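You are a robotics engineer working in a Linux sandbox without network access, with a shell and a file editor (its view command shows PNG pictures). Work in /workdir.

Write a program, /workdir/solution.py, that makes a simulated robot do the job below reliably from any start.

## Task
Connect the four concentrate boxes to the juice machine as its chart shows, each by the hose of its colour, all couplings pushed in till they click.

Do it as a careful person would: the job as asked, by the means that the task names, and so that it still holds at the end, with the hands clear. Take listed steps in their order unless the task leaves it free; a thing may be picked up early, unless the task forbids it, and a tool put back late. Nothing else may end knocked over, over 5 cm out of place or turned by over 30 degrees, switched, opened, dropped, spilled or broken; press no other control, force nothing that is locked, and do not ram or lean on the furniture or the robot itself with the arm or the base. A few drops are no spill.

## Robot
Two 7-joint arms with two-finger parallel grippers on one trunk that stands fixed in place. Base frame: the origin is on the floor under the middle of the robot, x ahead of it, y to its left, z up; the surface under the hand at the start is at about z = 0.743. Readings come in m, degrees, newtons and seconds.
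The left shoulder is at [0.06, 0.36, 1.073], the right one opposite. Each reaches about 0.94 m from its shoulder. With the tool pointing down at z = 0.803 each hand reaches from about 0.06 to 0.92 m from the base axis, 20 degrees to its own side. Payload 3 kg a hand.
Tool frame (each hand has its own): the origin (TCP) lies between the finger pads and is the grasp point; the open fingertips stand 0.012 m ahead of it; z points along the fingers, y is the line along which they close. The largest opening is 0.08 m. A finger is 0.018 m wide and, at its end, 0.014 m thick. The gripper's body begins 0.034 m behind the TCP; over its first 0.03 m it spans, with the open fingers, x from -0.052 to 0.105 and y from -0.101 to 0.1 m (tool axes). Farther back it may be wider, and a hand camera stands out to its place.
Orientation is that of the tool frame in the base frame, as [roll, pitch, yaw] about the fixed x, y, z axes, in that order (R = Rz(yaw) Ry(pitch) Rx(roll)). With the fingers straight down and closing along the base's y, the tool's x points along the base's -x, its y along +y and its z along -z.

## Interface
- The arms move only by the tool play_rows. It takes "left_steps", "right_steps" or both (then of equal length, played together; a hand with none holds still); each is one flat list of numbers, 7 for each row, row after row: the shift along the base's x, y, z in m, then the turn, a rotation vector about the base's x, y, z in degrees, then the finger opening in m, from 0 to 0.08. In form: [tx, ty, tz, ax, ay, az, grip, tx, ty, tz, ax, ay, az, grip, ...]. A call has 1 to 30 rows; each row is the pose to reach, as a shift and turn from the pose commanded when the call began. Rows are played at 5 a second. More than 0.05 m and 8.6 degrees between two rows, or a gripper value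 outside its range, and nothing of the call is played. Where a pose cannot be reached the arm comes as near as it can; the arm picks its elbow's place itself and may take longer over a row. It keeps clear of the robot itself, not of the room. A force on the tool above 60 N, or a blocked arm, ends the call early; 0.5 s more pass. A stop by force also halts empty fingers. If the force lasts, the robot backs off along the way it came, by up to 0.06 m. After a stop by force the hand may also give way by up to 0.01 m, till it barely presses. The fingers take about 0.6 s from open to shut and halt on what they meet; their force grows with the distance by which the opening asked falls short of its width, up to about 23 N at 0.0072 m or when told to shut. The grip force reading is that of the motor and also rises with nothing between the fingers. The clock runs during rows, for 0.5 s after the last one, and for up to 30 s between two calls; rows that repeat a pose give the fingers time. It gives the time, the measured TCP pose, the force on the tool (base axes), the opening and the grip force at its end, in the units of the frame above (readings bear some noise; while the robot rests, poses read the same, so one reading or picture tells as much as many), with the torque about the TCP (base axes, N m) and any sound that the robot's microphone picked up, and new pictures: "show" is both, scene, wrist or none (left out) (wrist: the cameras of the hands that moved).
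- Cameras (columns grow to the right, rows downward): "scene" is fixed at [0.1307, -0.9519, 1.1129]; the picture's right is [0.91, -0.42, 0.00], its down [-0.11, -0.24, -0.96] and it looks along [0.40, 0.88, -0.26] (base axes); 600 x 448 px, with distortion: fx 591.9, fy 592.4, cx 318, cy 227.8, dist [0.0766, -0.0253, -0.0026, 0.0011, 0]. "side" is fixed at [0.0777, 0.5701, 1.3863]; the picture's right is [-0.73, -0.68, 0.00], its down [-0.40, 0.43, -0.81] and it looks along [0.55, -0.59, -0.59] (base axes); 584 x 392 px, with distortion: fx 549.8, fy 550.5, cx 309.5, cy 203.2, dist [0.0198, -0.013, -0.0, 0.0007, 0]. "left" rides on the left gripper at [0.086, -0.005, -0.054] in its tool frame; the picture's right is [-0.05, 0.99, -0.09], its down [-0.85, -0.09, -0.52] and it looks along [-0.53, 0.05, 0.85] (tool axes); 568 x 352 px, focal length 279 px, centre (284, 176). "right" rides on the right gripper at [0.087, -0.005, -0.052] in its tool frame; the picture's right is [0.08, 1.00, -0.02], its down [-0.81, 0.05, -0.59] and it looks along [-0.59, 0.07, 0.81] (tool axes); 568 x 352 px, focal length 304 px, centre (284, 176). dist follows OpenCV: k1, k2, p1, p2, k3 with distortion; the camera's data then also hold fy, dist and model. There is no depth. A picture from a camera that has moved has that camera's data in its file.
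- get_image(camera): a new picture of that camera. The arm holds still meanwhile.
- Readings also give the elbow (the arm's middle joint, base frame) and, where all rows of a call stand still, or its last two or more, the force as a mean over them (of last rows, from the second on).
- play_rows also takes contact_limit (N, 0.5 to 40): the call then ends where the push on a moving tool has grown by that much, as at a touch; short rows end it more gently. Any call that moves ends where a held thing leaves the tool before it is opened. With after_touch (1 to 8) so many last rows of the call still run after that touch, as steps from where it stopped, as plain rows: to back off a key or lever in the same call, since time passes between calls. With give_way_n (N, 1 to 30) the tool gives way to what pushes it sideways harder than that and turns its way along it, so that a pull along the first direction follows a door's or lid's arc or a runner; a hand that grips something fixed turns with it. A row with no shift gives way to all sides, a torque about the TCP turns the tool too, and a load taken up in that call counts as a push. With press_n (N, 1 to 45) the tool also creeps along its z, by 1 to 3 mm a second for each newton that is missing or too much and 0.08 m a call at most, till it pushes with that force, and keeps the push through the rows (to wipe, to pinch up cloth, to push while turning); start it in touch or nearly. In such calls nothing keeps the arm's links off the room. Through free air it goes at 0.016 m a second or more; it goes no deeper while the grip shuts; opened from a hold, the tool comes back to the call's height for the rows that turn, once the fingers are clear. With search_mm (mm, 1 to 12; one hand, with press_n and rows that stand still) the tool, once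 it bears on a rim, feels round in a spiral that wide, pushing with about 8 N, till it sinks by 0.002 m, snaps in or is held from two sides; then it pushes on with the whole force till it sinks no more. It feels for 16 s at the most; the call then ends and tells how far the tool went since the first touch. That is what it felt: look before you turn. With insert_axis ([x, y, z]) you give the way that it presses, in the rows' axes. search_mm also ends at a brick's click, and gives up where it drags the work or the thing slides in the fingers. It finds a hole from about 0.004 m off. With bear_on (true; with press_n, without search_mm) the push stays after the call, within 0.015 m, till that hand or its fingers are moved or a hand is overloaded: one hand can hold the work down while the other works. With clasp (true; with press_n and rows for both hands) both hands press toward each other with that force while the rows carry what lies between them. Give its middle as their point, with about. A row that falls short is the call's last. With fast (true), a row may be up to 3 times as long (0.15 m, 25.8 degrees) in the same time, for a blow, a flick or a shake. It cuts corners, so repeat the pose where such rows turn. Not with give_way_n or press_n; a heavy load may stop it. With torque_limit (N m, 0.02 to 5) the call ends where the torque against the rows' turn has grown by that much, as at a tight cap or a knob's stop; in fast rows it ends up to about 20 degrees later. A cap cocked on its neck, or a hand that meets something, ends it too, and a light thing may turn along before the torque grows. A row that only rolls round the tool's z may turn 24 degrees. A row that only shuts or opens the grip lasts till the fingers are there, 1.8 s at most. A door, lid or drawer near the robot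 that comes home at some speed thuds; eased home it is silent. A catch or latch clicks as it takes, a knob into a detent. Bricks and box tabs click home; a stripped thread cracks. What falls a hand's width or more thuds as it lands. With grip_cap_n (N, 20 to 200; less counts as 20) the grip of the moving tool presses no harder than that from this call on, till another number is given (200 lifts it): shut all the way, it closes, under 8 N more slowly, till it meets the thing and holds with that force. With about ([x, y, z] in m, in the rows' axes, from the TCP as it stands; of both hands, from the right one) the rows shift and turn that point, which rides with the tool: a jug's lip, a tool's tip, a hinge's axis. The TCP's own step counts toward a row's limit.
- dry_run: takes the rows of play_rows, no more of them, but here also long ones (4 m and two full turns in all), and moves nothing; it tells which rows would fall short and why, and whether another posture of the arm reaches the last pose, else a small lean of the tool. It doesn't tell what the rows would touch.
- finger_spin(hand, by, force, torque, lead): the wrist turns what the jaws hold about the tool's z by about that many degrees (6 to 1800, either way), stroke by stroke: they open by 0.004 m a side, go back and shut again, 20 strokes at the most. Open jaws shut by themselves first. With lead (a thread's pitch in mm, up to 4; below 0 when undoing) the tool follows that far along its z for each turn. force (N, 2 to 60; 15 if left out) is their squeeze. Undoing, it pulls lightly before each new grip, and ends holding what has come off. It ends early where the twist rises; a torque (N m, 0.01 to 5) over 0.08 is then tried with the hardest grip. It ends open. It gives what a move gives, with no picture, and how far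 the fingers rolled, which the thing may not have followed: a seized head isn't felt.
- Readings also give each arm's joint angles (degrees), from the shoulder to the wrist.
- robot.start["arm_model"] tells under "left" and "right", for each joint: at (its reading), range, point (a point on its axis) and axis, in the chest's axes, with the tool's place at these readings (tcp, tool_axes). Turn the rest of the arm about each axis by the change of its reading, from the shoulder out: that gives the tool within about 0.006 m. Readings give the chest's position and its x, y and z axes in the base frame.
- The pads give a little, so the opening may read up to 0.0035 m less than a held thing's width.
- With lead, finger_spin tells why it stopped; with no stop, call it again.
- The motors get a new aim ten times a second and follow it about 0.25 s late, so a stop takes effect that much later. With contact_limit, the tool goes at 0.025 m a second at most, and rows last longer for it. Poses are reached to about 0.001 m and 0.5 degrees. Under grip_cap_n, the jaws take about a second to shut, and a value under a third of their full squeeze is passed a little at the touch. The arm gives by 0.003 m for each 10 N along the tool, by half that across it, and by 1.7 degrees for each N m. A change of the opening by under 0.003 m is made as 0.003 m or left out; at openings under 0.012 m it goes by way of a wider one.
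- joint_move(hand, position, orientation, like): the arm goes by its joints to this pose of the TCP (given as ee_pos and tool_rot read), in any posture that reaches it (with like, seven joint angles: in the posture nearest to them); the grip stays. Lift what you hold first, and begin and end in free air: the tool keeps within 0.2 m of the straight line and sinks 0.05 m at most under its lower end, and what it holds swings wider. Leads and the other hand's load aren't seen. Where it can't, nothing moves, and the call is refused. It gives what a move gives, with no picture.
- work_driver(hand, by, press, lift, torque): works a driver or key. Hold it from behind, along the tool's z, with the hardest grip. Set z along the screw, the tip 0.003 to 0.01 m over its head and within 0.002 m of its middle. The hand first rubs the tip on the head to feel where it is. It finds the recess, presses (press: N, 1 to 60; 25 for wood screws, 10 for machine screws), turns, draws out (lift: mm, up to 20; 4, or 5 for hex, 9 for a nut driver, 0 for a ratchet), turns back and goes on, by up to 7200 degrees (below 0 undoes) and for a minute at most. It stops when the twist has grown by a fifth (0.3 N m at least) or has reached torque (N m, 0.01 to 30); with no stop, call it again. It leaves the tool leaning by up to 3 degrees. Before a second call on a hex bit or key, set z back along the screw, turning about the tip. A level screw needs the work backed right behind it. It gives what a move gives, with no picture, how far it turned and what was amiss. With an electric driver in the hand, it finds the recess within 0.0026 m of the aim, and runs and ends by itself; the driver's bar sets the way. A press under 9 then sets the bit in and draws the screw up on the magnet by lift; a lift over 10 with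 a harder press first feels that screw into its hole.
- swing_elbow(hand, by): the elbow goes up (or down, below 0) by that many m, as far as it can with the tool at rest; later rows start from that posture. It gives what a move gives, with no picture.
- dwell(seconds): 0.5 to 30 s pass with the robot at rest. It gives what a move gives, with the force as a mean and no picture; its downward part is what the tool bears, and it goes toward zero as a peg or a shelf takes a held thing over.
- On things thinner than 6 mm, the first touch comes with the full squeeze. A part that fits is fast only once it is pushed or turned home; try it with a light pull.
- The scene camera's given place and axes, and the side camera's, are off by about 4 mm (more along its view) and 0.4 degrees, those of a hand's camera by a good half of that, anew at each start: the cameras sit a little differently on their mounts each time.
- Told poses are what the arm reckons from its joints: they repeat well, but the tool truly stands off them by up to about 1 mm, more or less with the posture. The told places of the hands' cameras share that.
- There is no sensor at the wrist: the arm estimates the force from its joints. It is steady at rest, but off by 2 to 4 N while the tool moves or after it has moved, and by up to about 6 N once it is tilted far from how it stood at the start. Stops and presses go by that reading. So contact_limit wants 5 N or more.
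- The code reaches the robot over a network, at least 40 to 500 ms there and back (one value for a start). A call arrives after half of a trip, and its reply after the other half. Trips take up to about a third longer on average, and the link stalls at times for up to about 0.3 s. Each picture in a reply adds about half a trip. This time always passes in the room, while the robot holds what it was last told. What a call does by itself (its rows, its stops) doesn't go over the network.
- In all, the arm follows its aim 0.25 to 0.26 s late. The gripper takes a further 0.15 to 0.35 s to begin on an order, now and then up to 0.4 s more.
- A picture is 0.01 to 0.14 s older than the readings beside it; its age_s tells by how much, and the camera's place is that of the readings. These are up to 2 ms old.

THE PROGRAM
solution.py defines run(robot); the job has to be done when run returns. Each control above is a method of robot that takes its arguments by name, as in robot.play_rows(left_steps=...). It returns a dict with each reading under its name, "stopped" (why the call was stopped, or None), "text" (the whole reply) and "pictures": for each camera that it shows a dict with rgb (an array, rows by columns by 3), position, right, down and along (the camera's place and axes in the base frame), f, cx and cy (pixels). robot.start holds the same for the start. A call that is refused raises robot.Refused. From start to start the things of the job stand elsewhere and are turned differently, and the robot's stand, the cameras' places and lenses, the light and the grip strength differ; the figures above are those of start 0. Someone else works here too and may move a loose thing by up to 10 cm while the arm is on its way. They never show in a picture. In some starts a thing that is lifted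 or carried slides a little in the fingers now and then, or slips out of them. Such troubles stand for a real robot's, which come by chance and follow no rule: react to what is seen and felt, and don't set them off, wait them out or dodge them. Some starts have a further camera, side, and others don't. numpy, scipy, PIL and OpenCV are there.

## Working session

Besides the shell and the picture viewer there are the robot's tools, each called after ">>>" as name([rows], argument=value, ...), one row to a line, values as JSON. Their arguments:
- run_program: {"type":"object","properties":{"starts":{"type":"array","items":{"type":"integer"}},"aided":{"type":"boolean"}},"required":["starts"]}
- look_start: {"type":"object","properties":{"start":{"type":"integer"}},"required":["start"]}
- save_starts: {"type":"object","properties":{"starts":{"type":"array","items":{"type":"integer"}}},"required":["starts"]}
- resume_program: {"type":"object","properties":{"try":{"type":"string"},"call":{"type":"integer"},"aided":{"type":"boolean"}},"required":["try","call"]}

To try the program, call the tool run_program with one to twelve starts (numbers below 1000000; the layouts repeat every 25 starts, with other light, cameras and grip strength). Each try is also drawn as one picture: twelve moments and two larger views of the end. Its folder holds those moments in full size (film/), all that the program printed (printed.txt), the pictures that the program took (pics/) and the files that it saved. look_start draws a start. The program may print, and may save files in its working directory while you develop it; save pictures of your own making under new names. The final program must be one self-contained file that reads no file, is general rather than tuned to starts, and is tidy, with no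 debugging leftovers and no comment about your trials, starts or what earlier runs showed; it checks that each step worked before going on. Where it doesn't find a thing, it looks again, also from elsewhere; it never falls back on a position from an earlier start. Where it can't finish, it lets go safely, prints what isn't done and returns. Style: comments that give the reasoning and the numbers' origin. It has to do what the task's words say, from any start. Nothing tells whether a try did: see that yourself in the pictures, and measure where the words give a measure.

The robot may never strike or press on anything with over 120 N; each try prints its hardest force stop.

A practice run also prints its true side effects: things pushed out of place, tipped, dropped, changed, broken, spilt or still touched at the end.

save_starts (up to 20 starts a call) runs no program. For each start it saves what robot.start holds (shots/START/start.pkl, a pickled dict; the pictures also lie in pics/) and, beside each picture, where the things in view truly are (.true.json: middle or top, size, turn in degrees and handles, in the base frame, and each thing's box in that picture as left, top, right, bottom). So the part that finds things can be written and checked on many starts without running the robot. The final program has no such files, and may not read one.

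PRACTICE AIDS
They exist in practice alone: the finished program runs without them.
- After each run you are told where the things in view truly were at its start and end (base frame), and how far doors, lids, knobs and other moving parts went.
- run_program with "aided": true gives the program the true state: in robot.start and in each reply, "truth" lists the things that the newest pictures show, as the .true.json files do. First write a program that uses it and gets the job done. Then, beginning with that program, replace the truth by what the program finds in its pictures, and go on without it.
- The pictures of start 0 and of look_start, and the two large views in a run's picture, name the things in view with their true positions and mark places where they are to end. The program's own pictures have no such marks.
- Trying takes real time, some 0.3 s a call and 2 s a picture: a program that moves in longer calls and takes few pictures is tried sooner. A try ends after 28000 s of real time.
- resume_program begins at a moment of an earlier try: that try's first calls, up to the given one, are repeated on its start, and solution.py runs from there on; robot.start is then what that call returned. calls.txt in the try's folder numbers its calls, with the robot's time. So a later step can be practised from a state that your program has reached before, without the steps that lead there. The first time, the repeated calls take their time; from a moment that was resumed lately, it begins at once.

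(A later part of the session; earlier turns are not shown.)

```bash
cd /workdir && cat src/e_bench.py src/f_grip.py
```

```text
# ---------------------------------------------------------------------- looking at the table

# When a look fails, the next one is taken from this much elsewhere.
VIEW_SHIFTS = np.array([[0, 0, 0], [-0.04, 0.08, 0.06], [0.03, -0.08, 0.04]])
TRAVEL_HEIGHT = 0.25  # the tilted hand clears the boxes


class Unfinished(Exception):
    """The job can't be taken any further."""


@dataclass(frozen=True)
class End:
    """One end of a hose, named for where it belongs: at the "machine" or at its "box"."""
    colour: str
    goal: str

    @property
    def other(self):
        return End(self.colour, "box" if self.goal == "machine" else "machine")


ENDS = [End(colour, goal) for colour in COLOURS for goal in ("machine", "box")]


class Bench:
    """What is known of the things on the table, and the looks that tell it."""

    def __init__(self, arms):
        self.arms = arms
        self.casts = dict.fromkeys(HANDS, 1.0)
        self.ports, self.boxes = {}, {}  # by colour
        self.loose = {}  # the frames of the couplings that lie about, by end
        self.plugged = set()
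        self.views = []  # of the hoses as they now lie

    def hole(self, end):
        """The frame of the port or socket for an end; x leads into it."""
        if end.goal == "machine":
            return Frame(np.array([0, PORT_Y[self.ports[end.colour]], HOLE_HEIGHT]))
        box = self.boxes[end.colour]
        return Frame(box.world([-BOX_DEPTH / 2, 0, HOLE_HEIGHT]), box.heading)

    def side(self, end):
        """1 for the end that belongs on its hose's left, -1 for the other."""
        return np.sign(self.hole(end).origin[1] - self.hole(end.other).origin[1])

    def obstacles(self):
        """The outlines of all that a low hand has to keep off."""
        stubs = [rectangle(hole.origin, hole.heading, -0.042, 0, 0.011) for hole in map(self.hole, self.plugged)]
        return [CABINET, PORT_BLOCK] + stubs + [box_outline(box.origin, box.heading) for box in self.boxes.values()]

    def view(self, hand):
        return View(self.arms.picture(hand), self.arms.frame, self.casts[hand])

    def overview(self, tilt, shift):
        """A view of each half of the table from above its front edge."""
        self.arms.opening = dict.fromkeys(HANDS, 0.08)
        self.arms.play({hand: [camera_pose(shift + [-0.36, 0.27 * side, 0.5], 0, tilt)]
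                        for hand, side in HANDS.items()})
        return [self.view(hand) for hand in HANDS]

    def locate_machine(self):
        """Find the machine, take up its frame and read its chart."""
        for shift in VIEW_SHIFTS:
            self.arms.frame = base = Frame(np.zeros(3))
            self.arms.play({hand: [Pose(shift + [0.45, 0.24 * side, 1.15], -22 * side, 38)]
                            for hand, side in HANDS.items()})
            pictures = {hand: self.arms.picture(hand) for hand in HANDS}
            machine = find_machine([View(picture, base) for picture in pictures.values()])
            log('machine', machine); NOTE['machine'] = machine and (machine.origin, machine.heading)  #dev
            if machine is None:
                continue
            self.arms.frame, self.casts = machine, dict.fromkeys(HANDS, 1.0)
            self.casts = dict(zip(HANDS, map(colour_cast, self.overview(-7, shift))))
            self.ports = read_chart([View(pictures[hand], machine, self.casts[hand]) for hand in HANDS])
            log('ports', self.ports); NOTE['casts'] = self.casts  #dev
            if self.ports:
                return
        raise Unfinished("the machine's chart can't be read")

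    def locate_boxes(self):
        for shift in VIEW_SHIFTS:
            boxes = find_boxes(self.overview(17, shift))
            if boxes:
                self.boxes = boxes
                NOTE['boxes'] = {c: (b.origin, b.heading) for c, b in boxes.items()}  #dev
                return
        raise Unfinished("the four boxes can't be made out")

    def add_view(self, view):
        """Keep a view of the hoses, without the colours of the chart and the boxes."""
        view.blank(grid([0.045, 0.4], [-0.16, 0.16], [0.05, 0.44]))
        for box in self.boxes.values():
            view.blank(box.world(grid([-0.084, 0.084], [-0.056, 0.056], [0.015, 0.195])))
        self.views.append(view)

    def locate_couplings(self, shift):
        self.views, self.loose = [], {}
        for view in self.overview(-7, shift):
            self.add_view(view)
        for colour in COLOURS:
            ends = sorted((end for end in ENDS if end.colour == colour and end not in self.plugged), key=self.side)
            fits = [(score, coupling) for view, side in zip(self.views, HANDS.values()) if ends
                    for score, coupling in fit_couplings(view, colour, np.array([-0.13, 0.28 * side, HEX_WIDTH / 2]),
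                                                         steps(0, 345, 15), 0.24, 0.32, 0.002)
                    if not self.is_plugged(view, coupling)]
            found = [coupling for _, coupling in distinct(fits, 0.04)[:len(ends)]]
            if ends: log('couplings', colour, ['%.2f %.3f %.3f %d' % (s, *c.origin[:2], wrap(c.heading)) for s, c in distinct(fits, 0.04)[:3]])  #dev
            for coupling in found:
                rest = [other.origin for other in found if other is not coupling]
                far = rest[0] if rest else trace_hose(self.views, colour, coupling)[-1]
                self.loose[ends[-1] if coupling.origin[1] > far[1] else ends[0]] = coupling

    def is_plugged(self, view, coupling):
        """Whether what seems to lie on the table is a plugged coupling higher up on the same ray."""
        ray = view.position - coupling.origin
        raised = coupling.origin + ray * (HOLE_HEIGHT - coupling.origin[2]) / ray[2]
        return any(np.linalg.norm(self.hole(end).world([-HEX_LENGTH / 2, 0, 0]) - raised) < 0.022
                   for end in self.plugged)

    def look_closer(self, hand, end, pose):
        """Look down on where an end is to be gripped. False if its coupling is no longer there."""
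        self.arms.opening[hand] = 0.08
        self.approach(hand, Pose(pose.at, pose.heading))
        self.add_view(self.view(hand))
        view, coupling = self.views[-1], self.loose[end]
        if view.distance(coupling.world(grid([-0.03, 0.03], [-0.01, 0.01], 0))).max() > 1:
            return True
        fits = list(fit_couplings(view, end.colour, coupling.origin, coupling.heading + steps(-24, 24, 3), 0.02, 0.02, 0.001))
        log('closer', end, ['%.2f %.3f %.3f %d' % (s, *c.origin[:2], wrap(c.heading)) for s, c in fits])  #dev
        self.loose[end] = best_of(fits)
        return bool(fits)

    def approach(self, hand, pose):
        """Bring a hand over a pose, from the front so as to miss the machine; the other one makes room."""
        other, = HANDS.keys() - {hand}
        aside = Pose(self.arms.frame.local([0.4, 0.55 * HANDS[other], 1.2]), 0)
        return self.arms.play({hand: way_out(pose)[::-1], other: [aside]})

    def withdraw(self, hand):
        self.arms.move(hand, *way_out(self.arms.pose(hand)))


def way_out(pose):
    """Straight up, then forward far enough to pass the machine."""
    over = pose.at_height(TRAVEL_HEIGHT)
    return [over, over.shifted(min(0, -0.12 - over.at[0]) * direction(0))]


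# --------------------------------------------------------------------------- backing the boxes

def do_push(bench, push):
    arms, hand, path = bench.arms, push.hand, push.path
    ready = path[0].shifted(-0.017 * direction(path[0].heading))  # twice the cameras' error
    arms.opening[hand] = 0
    if bench.approach(hand, ready) and arms.move(hand, ready, step=0.02):
        moving = arms.move(hand, *path[:-1:3], path[-1], contact_limit=24)  # above a box's friction
        if moving and np.linalg.norm(arms.pose(hand).at - path[-1].at) > 0.004:
            arms.move(hand, path[-1], contact_limit=12)  # the arm gave under the load
        if is_backed(push.result.origin, push.result.heading) and abs(path[-1].heading) < 45:
            arms.move(hand, hold=12, press_n=24, give_way_n=4, insert_axis=list(arms.frame.axes[0]))
        here = arms.pose(hand)
        arms.move(hand, here.shifted(-0.015 * direction(here.heading)), step=0.005)
    bench.withdraw(hand)


def back_boxes(bench, colours):
    """Push these boxes square against the rail, with a new look after a push on each side."""
    for _ in range(7):
        bench.locate_boxes()
        plans = []
        for side in HANDS.values():
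            movable = [colour for colour in colours if bench.boxes[colour].origin[1] * side > 0
                       and not is_ready(bench.boxes[colour], bench.ports[colour])]
            if movable:
                plans.append(plan_pushes(bench.arms, bench.boxes, movable, bench.ports))
                log('plan', ['%s %s t%d n%d > %.3f %.3f %.0f' % (p.colour, p.hand, p.path[0].tilt, len(p.path), *p.result.origin[:2], p.result.heading) for p in plans[-1]])  #dev
        if not any(plans):
            return
        for plan in filter(None, plans):
            do_push(bench, plan[0])


# ------------------------------------------------------------------------------ planning grips

# Leaning by 30 degrees, on the hexagon's rear end and with the fingertips just off the table,
# the gripper's body stays 4 mm short of the face when the coupling is home.
PLUG_TILT, PLUG_GRIP = 30, np.array([-0.012, 0, 0.0065])


@dataclass
class Grip:
    hand: str
    pose: Pose
    opening: float
    set_down: Pose = None  # only for a grip that moves an end to where it can be taken for plugging
    lift: float = 0.0


def tightness(bench, hand, at, heading, tilt):
    """From 0 to 1 as poses come within 3 cm of an obstacle or of the arm's limits; inf beyond."""
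    body, camera = rectangle(at, heading, -0.075, body_lead(tilt), 0.102), rectangle(at, heading, -0.135, 0, 0.045)
    room = np.minimum(gap(body, bench.obstacles()), gap(camera, bench.obstacles())) - 0.006
    margin = np.minimum(room, bench.arms.reserve(hand, at, heading, tilt))
    return np.where(margin > 0, ramp(margin, 0.03, 0), np.inf)


def clutter(bench, colour, at, heading, half_length, half_width):
    """How many cm of hose of other colours lie in a rectangle round each place."""
    patch = grid(steps(-half_length, half_length, 0.003), steps(-half_width, half_width, 0.003), 0).reshape(-1, 3)
    points = at[:, None] * [1, 1, 0] + turned(patch, heading[:, None]) + HOSE_WIDTH * UP
    paint = ramp(paint_at(bench.views, set(COLOURS) - {colour}, points), 0.15, 0.6)
    return 100 * paint.sum(1) * 0.003 ** 2 / HOSE_WIDTH


def plug_trouble(bench, end, hand, place, heading, spare=0.0):
    """How awkward it is to plug couplings that lie so; above 1 it won't do."""
    arms, hole, side = bench.arms, bench.hole(end), bench.side(end)
    at = place + turned(PLUG_GRIP, heading) + PLUG_GRIP[2] * UP
    # Turning the coupling the other way round to its hole would put a loop into the hose.
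    no_loop = np.abs(side * arms.unwound(hand, at, heading) - 90) < 180
    reached = arms.reserve(hand, hole.world([-0.02, 0, 0]), hole.heading, PLUG_TILT) > 0
    trouble = 0.5 * tightness(bench, hand, at, heading, PLUG_TILT) + 2 * ramp(at[:, 0], EDGE_X + spare + 0.001, EDGE_X)
    trouble += clutter(bench, end.colour, place, heading, 0.024 + spare / 3, 0.031 + spare / 3)
    return np.where(no_loop & reached, trouble, np.inf)


def plug_grip(bench, end):
    """The grip that takes an end straight to its hole, or None."""
    coupling = bench.loose[end]
    midway = (coupling.origin + bench.hole(end).origin) / 2
    for hand in sorted(HANDS, key=lambda hand: np.linalg.norm(bench.arms.shoulder(hand) - midway)):
        if plug_trouble(bench, end, hand, coupling.origin[None], np.array([coupling.heading])) < 1:
            return Grip(hand, Pose(coupling.world(PLUG_GRIP), coupling.heading, PLUG_TILT), 0.034)
    return None


def fingertip_drop(tilt):
    """How far the fingertips reach below the TCP."""
    return 0.012 * np.cos(np.radians(tilt)) + 0.009 * np.sin(np.radians(tilt))


def holds(bench, end, hose):
    """Ways to take hold of an end, as (cost, index of the hose's point, skew, grip): by the hexagon
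    or by the hose, also askew, since the closing fingers turn either into line."""
    index = np.array([0, *range(4, min(len(hose) - 2, 25), 2)])
    along = heading_of(hose[np.maximum(index - 1, 0)] - hose[index + 1])
    for hand, tilt, flip, skew in itertools.product(HANDS, (5, PLUG_TILT), (0, 180), (0, -20, 20, -40, 40)):
        heading, opening = along + flip + skew, 0.034 + abs(skew) / 1600
        at = hose[index] * [1, 1, 0] + (fingertip_drop(tilt) + 0.0005) * UP
        beside = clutter(bench, end.colour, at, heading, 0.015, opening / 2 + 0.014)
        cost = tightness(bench, hand, at, heading, tilt) + abs(skew) / 50 + tilt / 100 + index / 8
        cost += np.minimum(beside, 3) * np.where(index, 1.5, 0.4)
        # The hexagon is tall enough to be gripped over the top of a hose that lies beside it.
        at[0, 2] += HOSE_WIDTH * (beside[0] > 0.3)
        for i in np.flatnonzero(np.isfinite(cost)):
            yield cost[i], index[i], skew, Grip(hand, Pose(at[i], heading[i], tilt), opening, lift=0.03 + index[i] / 200)


def resting_place(bench, end, hose, index, skew, grip):
    """The best pose in which to let go of a hold, and its cost. The end rides along with the hand,
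    while the hose swings about a point 0.2 m further on and resists being bent or shoved."""
    coupling, held, anchor = bench.loose[end], hose[index], hose[min(index + 20, len(hose) - 1)]
    dx, dy, bend = grid(steps(-0.2, 0.2, 0.02), steps(-0.16, 0.16, 0.02), steps(-40, 40, 20)).reshape(-1, 3).T
    shift = np.stack([dx, dy, 0 * dx], -1)
    turn = wrap(heading_of(held + shift - anchor) - heading_of(held - anchor)) + bend
    place = held + shift + turned(coupling.origin - held, turn)
    at, heading = grip.pose.at + shift, grip.pose.heading - skew + turn
    stretch = np.linalg.norm(held + shift - anchor, axis=1) - np.linalg.norm(held - anchor)
    cost = np.hypot(dx, dy) / 0.15 + np.abs(stretch) / 0.1 + np.abs(bend) / 60
    cost += tightness(bench, grip.hand, at, heading, grip.pose.tilt)
    start = bench.arms.unwound(grip.hand, grip.pose.at, grip.pose.heading)
    possible = np.isfinite(cost) & (np.abs(bench.arms.unwound(grip.hand, at, heading) - start) < 150)
    possible &= (np.abs(place[:, 1]) < EDGE_Y - 0.08) & (place[:, 0] > EDGE_X)
    if end.other in bench.plugged:
        possible &= np.linalg.norm(place - bench.hole(end.other).origin, axis=1) < HOSE_LENGTH
    if not possible.any():
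        return np.inf, None
    cost = cost[possible] + 2 * np.min([plug_trouble(bench, end, hand, place[possible], coupling.heading + turn[possible], 0.045)
                                        for hand in HANDS], 0)
    return cost.min(), Pose(at[possible][cost.argmin()], heading[possible][cost.argmin()], grip.pose.tilt)


def freeing_grip(bench, end, tried):
    """A grip that moves an end to where it can be taken for plugging, or None. Holds like those
    tried before count as worse."""
    def doubt(pose):
        return sum(1.5 for old in tried if np.linalg.norm(old.at - pose.at) < 0.025)

    hose = trace_hose(bench.views, end.colour, bench.loose[end])
    ranked = sorted(((cost + doubt(grip.pose), *rest, grip) for cost, *rest, grip in holds(bench, end, hose)),
                    key=lambda hold: hold[0])
    best, least = None, np.inf
    for cost, index, skew, grip in ranked[:4]:
        more, grip.set_down = resting_place(bench, end, hose, index, skew, grip)
        log('  hold %.2f + %.2f at %d skew %d of %d' % (cost, more, index, skew, len(hose)))  #dev
        if cost + more < least:
            best, least = grip, cost + more
    return best
```

```bash
cd /workdir && cat src/g_job.py src/dev_tail.py; cat dev/build.sh dev/lib.py dev/ed.py dev/short.sh
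```

```text
# ------------------------------------------------------------------------------------- the job

def feel_table(bench):
    """Take the table's height by a light touch: grips need it to a millimetre, the cameras give three."""
    arms = bench.arms
    spots = grid(steps(-0.24, -0.12, 0.02), steps(-0.45, 0.45, 0.03), fingertip_drop(0)).reshape(-1, 3)
    headings = np.zeros(len(spots))
    cost = (tightness(bench, "left", spots, headings, 0) + np.abs(spots[:, 1] - 0.2)
            + clutter(bench, None, spots, headings, 0.03, 0.03))
    for spot in spots[np.argsort(cost)[:9:3]]:
        arms.opening["left"] = 0
        pose = Pose(spot, 0)
        bench.approach("left", pose)
        arms.move("left", pose.shifted(0.012 * UP), step=0.03)
        touched = not arms.move("left", pose.shifted(-0.012 * UP), step=0.0015, contact_limit=6)
        error = arms.pose("left").at[2] - spot[2]
        bench.withdraw("left")
        log('table', touched, error, arms.frame.origin[2] + error)  #dev
        if touched and abs(error) < 0.006:  # any more, and it was a hose
            arms.frame = Frame(arms.frame.origin + error * UP, arms.frame.heading)
            NOTE['machine'] = (arms.frame.origin, arms.frame.heading)  #dev
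            return


def lower(arms, hand, pose):
    """Down to a pose, feeling for anything under the fingers over the last 25 mm."""
    if arms.move(hand, pose.shifted(0.025 * UP), step=0.03):
        arms.move(hand, pose, step=0.003, contact_limit=7)
    return np.linalg.norm(arms.pose(hand).at - pose.at)


def take(bench, grip):
    """Grip as planned. False if the fingers didn't get there or hold the wrong thing."""
    arms, hand = bench.arms, grip.hand
    arms.opening[hand] = grip.opening
    miss = lower(arms, hand, grip.pose) if bench.approach(hand, grip.pose) else np.inf
    if miss > (0.009 if grip.set_down else 0.004):
        return False
    arms.grip(hand, 0)
    return 0.002 < arms.gap(hand) < 0.03 if grip.set_down else holds_hexagon(arms, hand)


def holds_hexagon(arms, hand):
    return abs(arms.gap(hand) - HEX_WIDTH + 0.001) < 0.002  # the pads give by about 1 mm


def let_go(bench, hand):
    bench.arms.grip(hand, max(bench.arms.opening[hand], bench.arms.gap(hand) + 0.014))
    bench.withdraw(hand)


def set_down(bench, hand, pose, lift):
    arms = bench.arms
    if arms.move(hand, arms.pose(hand).at_height(pose.at[2] + lift), pose.shifted(lift * UP), step=0.015):
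        lower(arms, hand, pose)


def plug(bench, end, hand):
    """Carry a held coupling to its hole and push it in. True once it has clicked."""
    arms, hole = bench.arms, bench.hole(end)

    def tool(x, y=0.0, z=0.0):  # x is the nipple's depth in the hole
        return Pose(hole.world(PLUG_GRIP + [x - NIPPLE_LENGTH - HEX_LENGTH / 2, y, z]), hole.heading, PLUG_TILT)

    # From here the camera sees the hole below the fingers and past the trailing hose.
    lookout = tool(-0.1, -0.06 * bench.side(end), 0.065)
    if not arms.move(hand, arms.pose(hand).at_height(0.09), lookout, step=0.025):
        return False
    NOTE['hole'] = (hole.origin, hole.heading)  #dev
    hole = find_hole(bench.view(hand), hole)
    NOTE.pop('hole')  #dev
    if hole is None or not arms.move(hand, tool(-0.04, 0, 0.03), tool(-0.015), step=0.02):
        return False
    clicks, axis = arms.clicks, list(direction(hole.heading) @ arms.frame.axes)
    NOTE['near'] = (hole.origin, hole.heading); arms.picture(hand); NOTE.pop('near')  #dev
    arms.move(hand, tool(0.012), step=0.003, contact_limit=7)
    arms.move(hand, hold=11, press_n=28, search_mm=6, insert_axis=axis)
    if arms.clicks == clicks:
        arms.move(hand, hold=10, press_n=34, insert_axis=axis)
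    log('plug', end, 'CLICK' if arms.clicks > clicks else 'NONE', hole.local(arms.pose(hand).at) - hole.local(tool(0).at))  #dev
    if arms.clicks > clicks:
        arms.move(hand, arms.pose(hand).shifted(-0.002 * direction(hole.heading)))
        arms.grip(hand, 0.034)
        arms.move(hand, arms.pose(hand).shifted(0.04 * UP - 0.015 * direction(hole.heading)), step=0.015)
        return True
    arms.picture(hand)  #dev
    arms.move(hand, tool(-0.03), step=0.01)
    return False


def next_move(bench, tried):
    """The end to work on next and the grip for it. A hose that is begun gets finished; otherwise the
    hindmost comes first, since plugged hoses would bar the way to it."""
    def rank(end):
        hindmost = max(coupling.origin[0] for other, coupling in bench.loose.items() if other.colour == end.colour)
        return len(tried[end]) // 3, end.other not in bench.plugged, -hindmost, not grips[end], end.goal == "box"

    grips = {end: plug_grip(bench, end) for end in bench.loose}
    for end in sorted(grips, key=rank):
        grip = grips[end] or freeing_grip(bench, end, tried[end])
        if grip:
            return end, grip
    return None, None


def connect_all(bench):
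    tried = {end: [] for end in ENDS}
    shifts = itertools.cycle(VIEW_SHIFTS)
    shift = next(shifts)
    for _ in range(16):
        if len(bench.plugged) == len(ENDS):
            return
        bench.locate_couplings(shift)
        end, grip = next_move(bench, tried)
        log('NEXT', end, grip)  #dev
        if end is None:
            shift = next(shifts)
            continue
        if bench.look_closer(grip.hand, end, grip.pose):
            grip = plug_grip(bench, end) or freeing_grip(bench, end, tried[end]) or grip
            log('GRIP', grip)  #dev
            if take(bench, grip):
                if grip.set_down:
                    set_down(bench, grip.hand, grip.set_down, grip.lift)
                elif plug(bench, end, grip.hand):
                    bench.plugged.add(end)
                else:
                    set_down(bench, grip.hand, grip.pose, 0.08)
            let_go(bench, grip.hand)
        tried[end].append(grip.pose)


def run(robot):
    bench = Bench(Arms(robot))
    try:
        bench.locate_machine()
        back_boxes(bench, COLOURS)
        bench.locate_couplings(VIEW_SHIFTS[0])
        feel_table(bench)
        connect_all(bench)
        bench.overview(10, VIEW_SHIFTS[0])
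    except Unfinished as reason:
        print(f"Stopped: {reason}.")
    for end in ENDS:
        if end not in bench.plugged:
            print(f"Not done: the {end.colour} hose isn't connected to the {end.goal}.")


import sys, pickle, time
_out = sys.stdout
_log = open('log.txt', 'w', buffering=1)
_n = [0, 0]
np.set_printoptions(precision=4, suppress=True, linewidth=200)
def log(*a): print(*a, file=_log)
def trace_call(arms, paths, options, final=True):
    l = arms.last; _n[1] += 1
    extra = [x[:150] for x in l['text'].split('\n') if not x.startswith(('left', 'right', 'chest', 'clock', 'pictures', 'truth', 'stop')) or 'reach' in x[:40] or 'clear' in x[:80]]
    for h in paths:
        p = arms.pose(h)
        miss = np.linalg.norm(paths[h][-1].at - p.at) if len(paths[h]) and final else 0
        log(f"  c{_n[1]} t{l['clock']} {h[0]}", p.at, '%.0f %.0f %.0f' % (p.heading, p.tilt, p.roll), 'F', l[h + '_force'], 'gap', l[h + '_finger_gap'],
            'MISS %.3f' % miss if miss > .004 and not l['stopped'] else '', {k: v for k, v in options.items() if k != 'insert_axis'} or '', (l['stopped'] or '').split('): ')[-1][:60], extra or '')
def trace_picture(arms, hand, reply):
    _n[0] += 1; _n[1] += 1
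    log(f'  c{_n[1]} picture p{_n[0]:03d}_{hand}')
    pickle.dump({'pic': reply['pictures'][hand], 'truth': reply.get('truth'), 'state': {k: v for k, v in arms.last.items() if k not in ('pictures', 'truth')}, 'note': dict(NOTE)}, open(f'p{_n[0]:03d}_{hand}.pkl', 'wb'))
NOTE = {}

Pose.__repr__ = lambda p: '(%.3f %.3f %.4f h%d t%d)' % (*p.at, wrap(p.heading), p.tilt)
End.__repr__ = lambda e: e.colour + '/' + e.goal
Grip.__repr__ = lambda g: f'{g.hand} {g.pose}' + (f' -> {g.set_down}' if g.set_down else '')
#!/bin/bash
# dev build: sources + logging tail (+ optional extra file); "final" strips the dev lines
cd /workdir
if [ "$1" = final ]; then
  cat src/[a-z]_*.py | grep -v '#dev$' | sed -e :a -e '/^\n*$/{$d;N;ba' -e '}' > solution.py
else
  cat src/[a-z]_*.py src/dev_tail.py $1 > solution.py
fi
python -m py_compile solution.py && wc -l solution.py; rm -rf __pycache__
from data import *
for f in sorted(glob.glob('src/[a-z]_*.py')): exec(compile(open(f).read(),f,'exec'))
exec(''.join(l for l in open('src/dev_tail.py') if '__repr__' in l))
from mont import mont
log=print; NOTE={}
np.set_printoptions(precision=4, suppress=True, linewidth=200)
BGR=dict(zip(COLOURS,((0,110,255),(0,210,210),(0,170,0),(200,0,160))))
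class FakeRobot: start=pickle.load(open('shots/0/start.pkl','rb'))
def load(f): return pickle.load(open(f,'rb'))
def bgr(rgb,g=.7): return cv2.cvtColor(np.uint8(255*(np.clip(np.asarray(rgb),0,255)/255)**g),cv2.COLOR_RGB2BGR)
def sub(f,*pairs):
    f='src/'+f if '/' not in f else f
    s=open(f).read()
    for a,b in zip(pairs[::2],pairs[1::2]):
        assert s.count(a)==1,(f,a,s.count(a)); s=s.replace(a,b)
    open(f,'w').write(s)
def between(f,a,b,new):
    """replace from a up to (not including) b"""
    f='src/'+f; s=open(f).read(); assert s.count(a)==1,(a,s.count(a)); i=s.index(a); j=s.index(b,i+len(a)) if b else len(s)
    open(f,'w').write(s[:i]+new+s[j:])
#!/bin/bash
sed -E "s/hand out of reach, approached as far as the arm can: //; s/\(1 is at the shoulder\)//; s/the force on the tool changed by as much as was asked; the c/TOUCH/; s/the force on the tool passed its limit at ([0-9]+) N \(the reading./OVER\1/; s/'contact_limit': /cl/; s/'press_n': /pr/; s/'give_way_n': /gw/; s/'search_mm': /se/; s/it sank and bears again, or is held from two sides/SANK/; s/np.float64//g; s/the (left|right) tool went since the first touch/went/; s/ +/ /g; s/, /,/g" | cut -c1-${1:-170}
```

```bash
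cd /workdir && ls runs | tail -30; ls runs/013_start202 | head -60; ls dev shots; cat dev/data.py dev/mont.py dev/run_push.py dev/odd.sh
```

```text
010_start153
010_start28
010_start3
010_start53
010_start78
011_start301
011_start305
011_start307
011_start309
011_start310
011_start311
011_start312
011_start314
011_start315
011_start317
011_start321
012_start202
012_start206
012_start208
012_start216
012_start219
012_start224
012_start305
012_start315
013_start202
013_start206
013_start224
013_start305
013_start310
013_start315
calls.txt
film
film.png
log.txt
p001_left.pkl
p002_right.pkl
p003_left.pkl
p004_right.pkl
p005_left.pkl
p006_right.pkl
p007_left.pkl
p008_right.pkl
p009_left.pkl
p010_right.pkl
p011_left.pkl
p012_right.pkl
p013_left.pkl
p014_right.pkl
p015_left.pkl
p016_right.pkl
p017_right.pkl
p018_left.pkl
p019_right.pkl
p020_right.pkl
p021_right.pkl
p022_left.pkl
p023_right.pkl
p024_right.pkl
p025_right.pkl
p026_left.pkl
p027_right.pkl
p028_left.pkl
p029_left.pkl
p030_right.pkl
p031_left.pkl
p032_left.pkl
p033_left.pkl
p034_left.pkl
p035_right.pkl
p036_right.pkl
p037_right.pkl
p038_right.pkl
p039_left.pkl
p040_right.pkl
p041_right.pkl
p042_left.pkl
p043_right.pkl
p044_right.pkl
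p045_right.pkl
p046_left.pkl
p047_right.pkl
p048_right.pkl
p049_right.pkl
p050_left.pkl
p051_right.pkl
p052_right.pkl
p053_right.pkl
p054_left.pkl
p055_right.pkl
p056_right.pkl
dev:
base.py
build.sh
data.py
ed.py
geo.py
lib.py
mont.py
odd.sh
plan_view.py
run_push.py
short.sh
stats.py
t1.py
t2.py
t3.py
t4.py
t5.py
t6.py
t7.py

shots:
0
1
10
1008
11
12
123456
13
14
15
16
17
18
19
2
20
21
22
23
24
25
3
33
4
5
58
6
7
77777
8
9
import sys,time,pickle,glob; sys.path.insert(0,'dev')
NAME={'orange':'orange','yellow':'pineapple','green':'apple','purple':'grape'}
def surveys():
    """dir, machine, chart pics, box pics, hose pics, truth list"""
    M=pickle.load(open('view/m009.pkl','rb'))
    for d in sorted(glob.glob('runs/009_*')+glob.glob('runs/011_*')):
        P=[pickle.load(open(f,'rb')) for f in sorted(glob.glob(d+'/p0*.pkl'))]
        if len(P)<6: continue
        T={(t['name'],tuple(round(x,2) for x in t['centre'])):t for p in P for t in p['truth']}.values()
        p=[x['pic'] for x in P]
        if '009_' in d: yield d,M[d],p[2:4],p[0:2],p[4:6],list(T)
        else: yield d,P[3]['note']['machine'],p[0:2],p[2:4],p[4:6],list(T)
import sys,cv2,numpy as np
def mont(files,out,cols=3,scale=1.0):
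    ims=[cv2.imread(f) if isinstance(f,str) else f for f in files]
    h=max(i.shape[0] for i in ims);w=max(i.shape[1] for i in ims)
    rows=(len(ims)+cols-1)//cols
    M=np.zeros((rows*h,cols*w,3),np.uint8)
    for k,i in enumerate(ims):
        M[(k//cols)*h:(k//cols)*h+i.shape[0],(k%cols)*w:(k%cols)*w+i.shape[1]]=i
        if isinstance(files[k],str): cv2.putText(M,'/'.join(files[k].split('/')[-3:]),((k%cols)*w+3,(k//cols)*h+12),0,0.4,(0,255,255),1)
    if scale!=1: M=cv2.resize(M,None,fx=scale,fy=scale,interpolation=cv2.INTER_CUBIC if scale>1 else cv2.INTER_AREA)
    cv2.imwrite(out,M)
if __name__=='__main__':
    mont(sys.argv[4:],sys.argv[1],int(sys.argv[2]),float(sys.argv[3]))
def run(robot):
    b = Bench(Arms(robot)); b.locate_machine(); back_boxes(b, COLOURS)
    print('ready', {c: bool(is_ready(b.boxes[c], b.ports[c])) for c in COLOURS})
#!/bin/bash
# first few unusual calls of each try
for d in runs/$1*; do echo "== $d $(grep -m1 machine $d/log.txt | sed 's/.*array(//;s/np.float64//')"; grep -E 'MISS|passed its|blocked|thud|out of reach|clear of' $d/log.txt | sed -E "s/F \[[^]]*\] //; s/hand out of reach, approached as far as the arm can: //; s/\(1 is at the shoulder\)//" | cut -c1-${3:-230} | head -${2:-3}; done
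```

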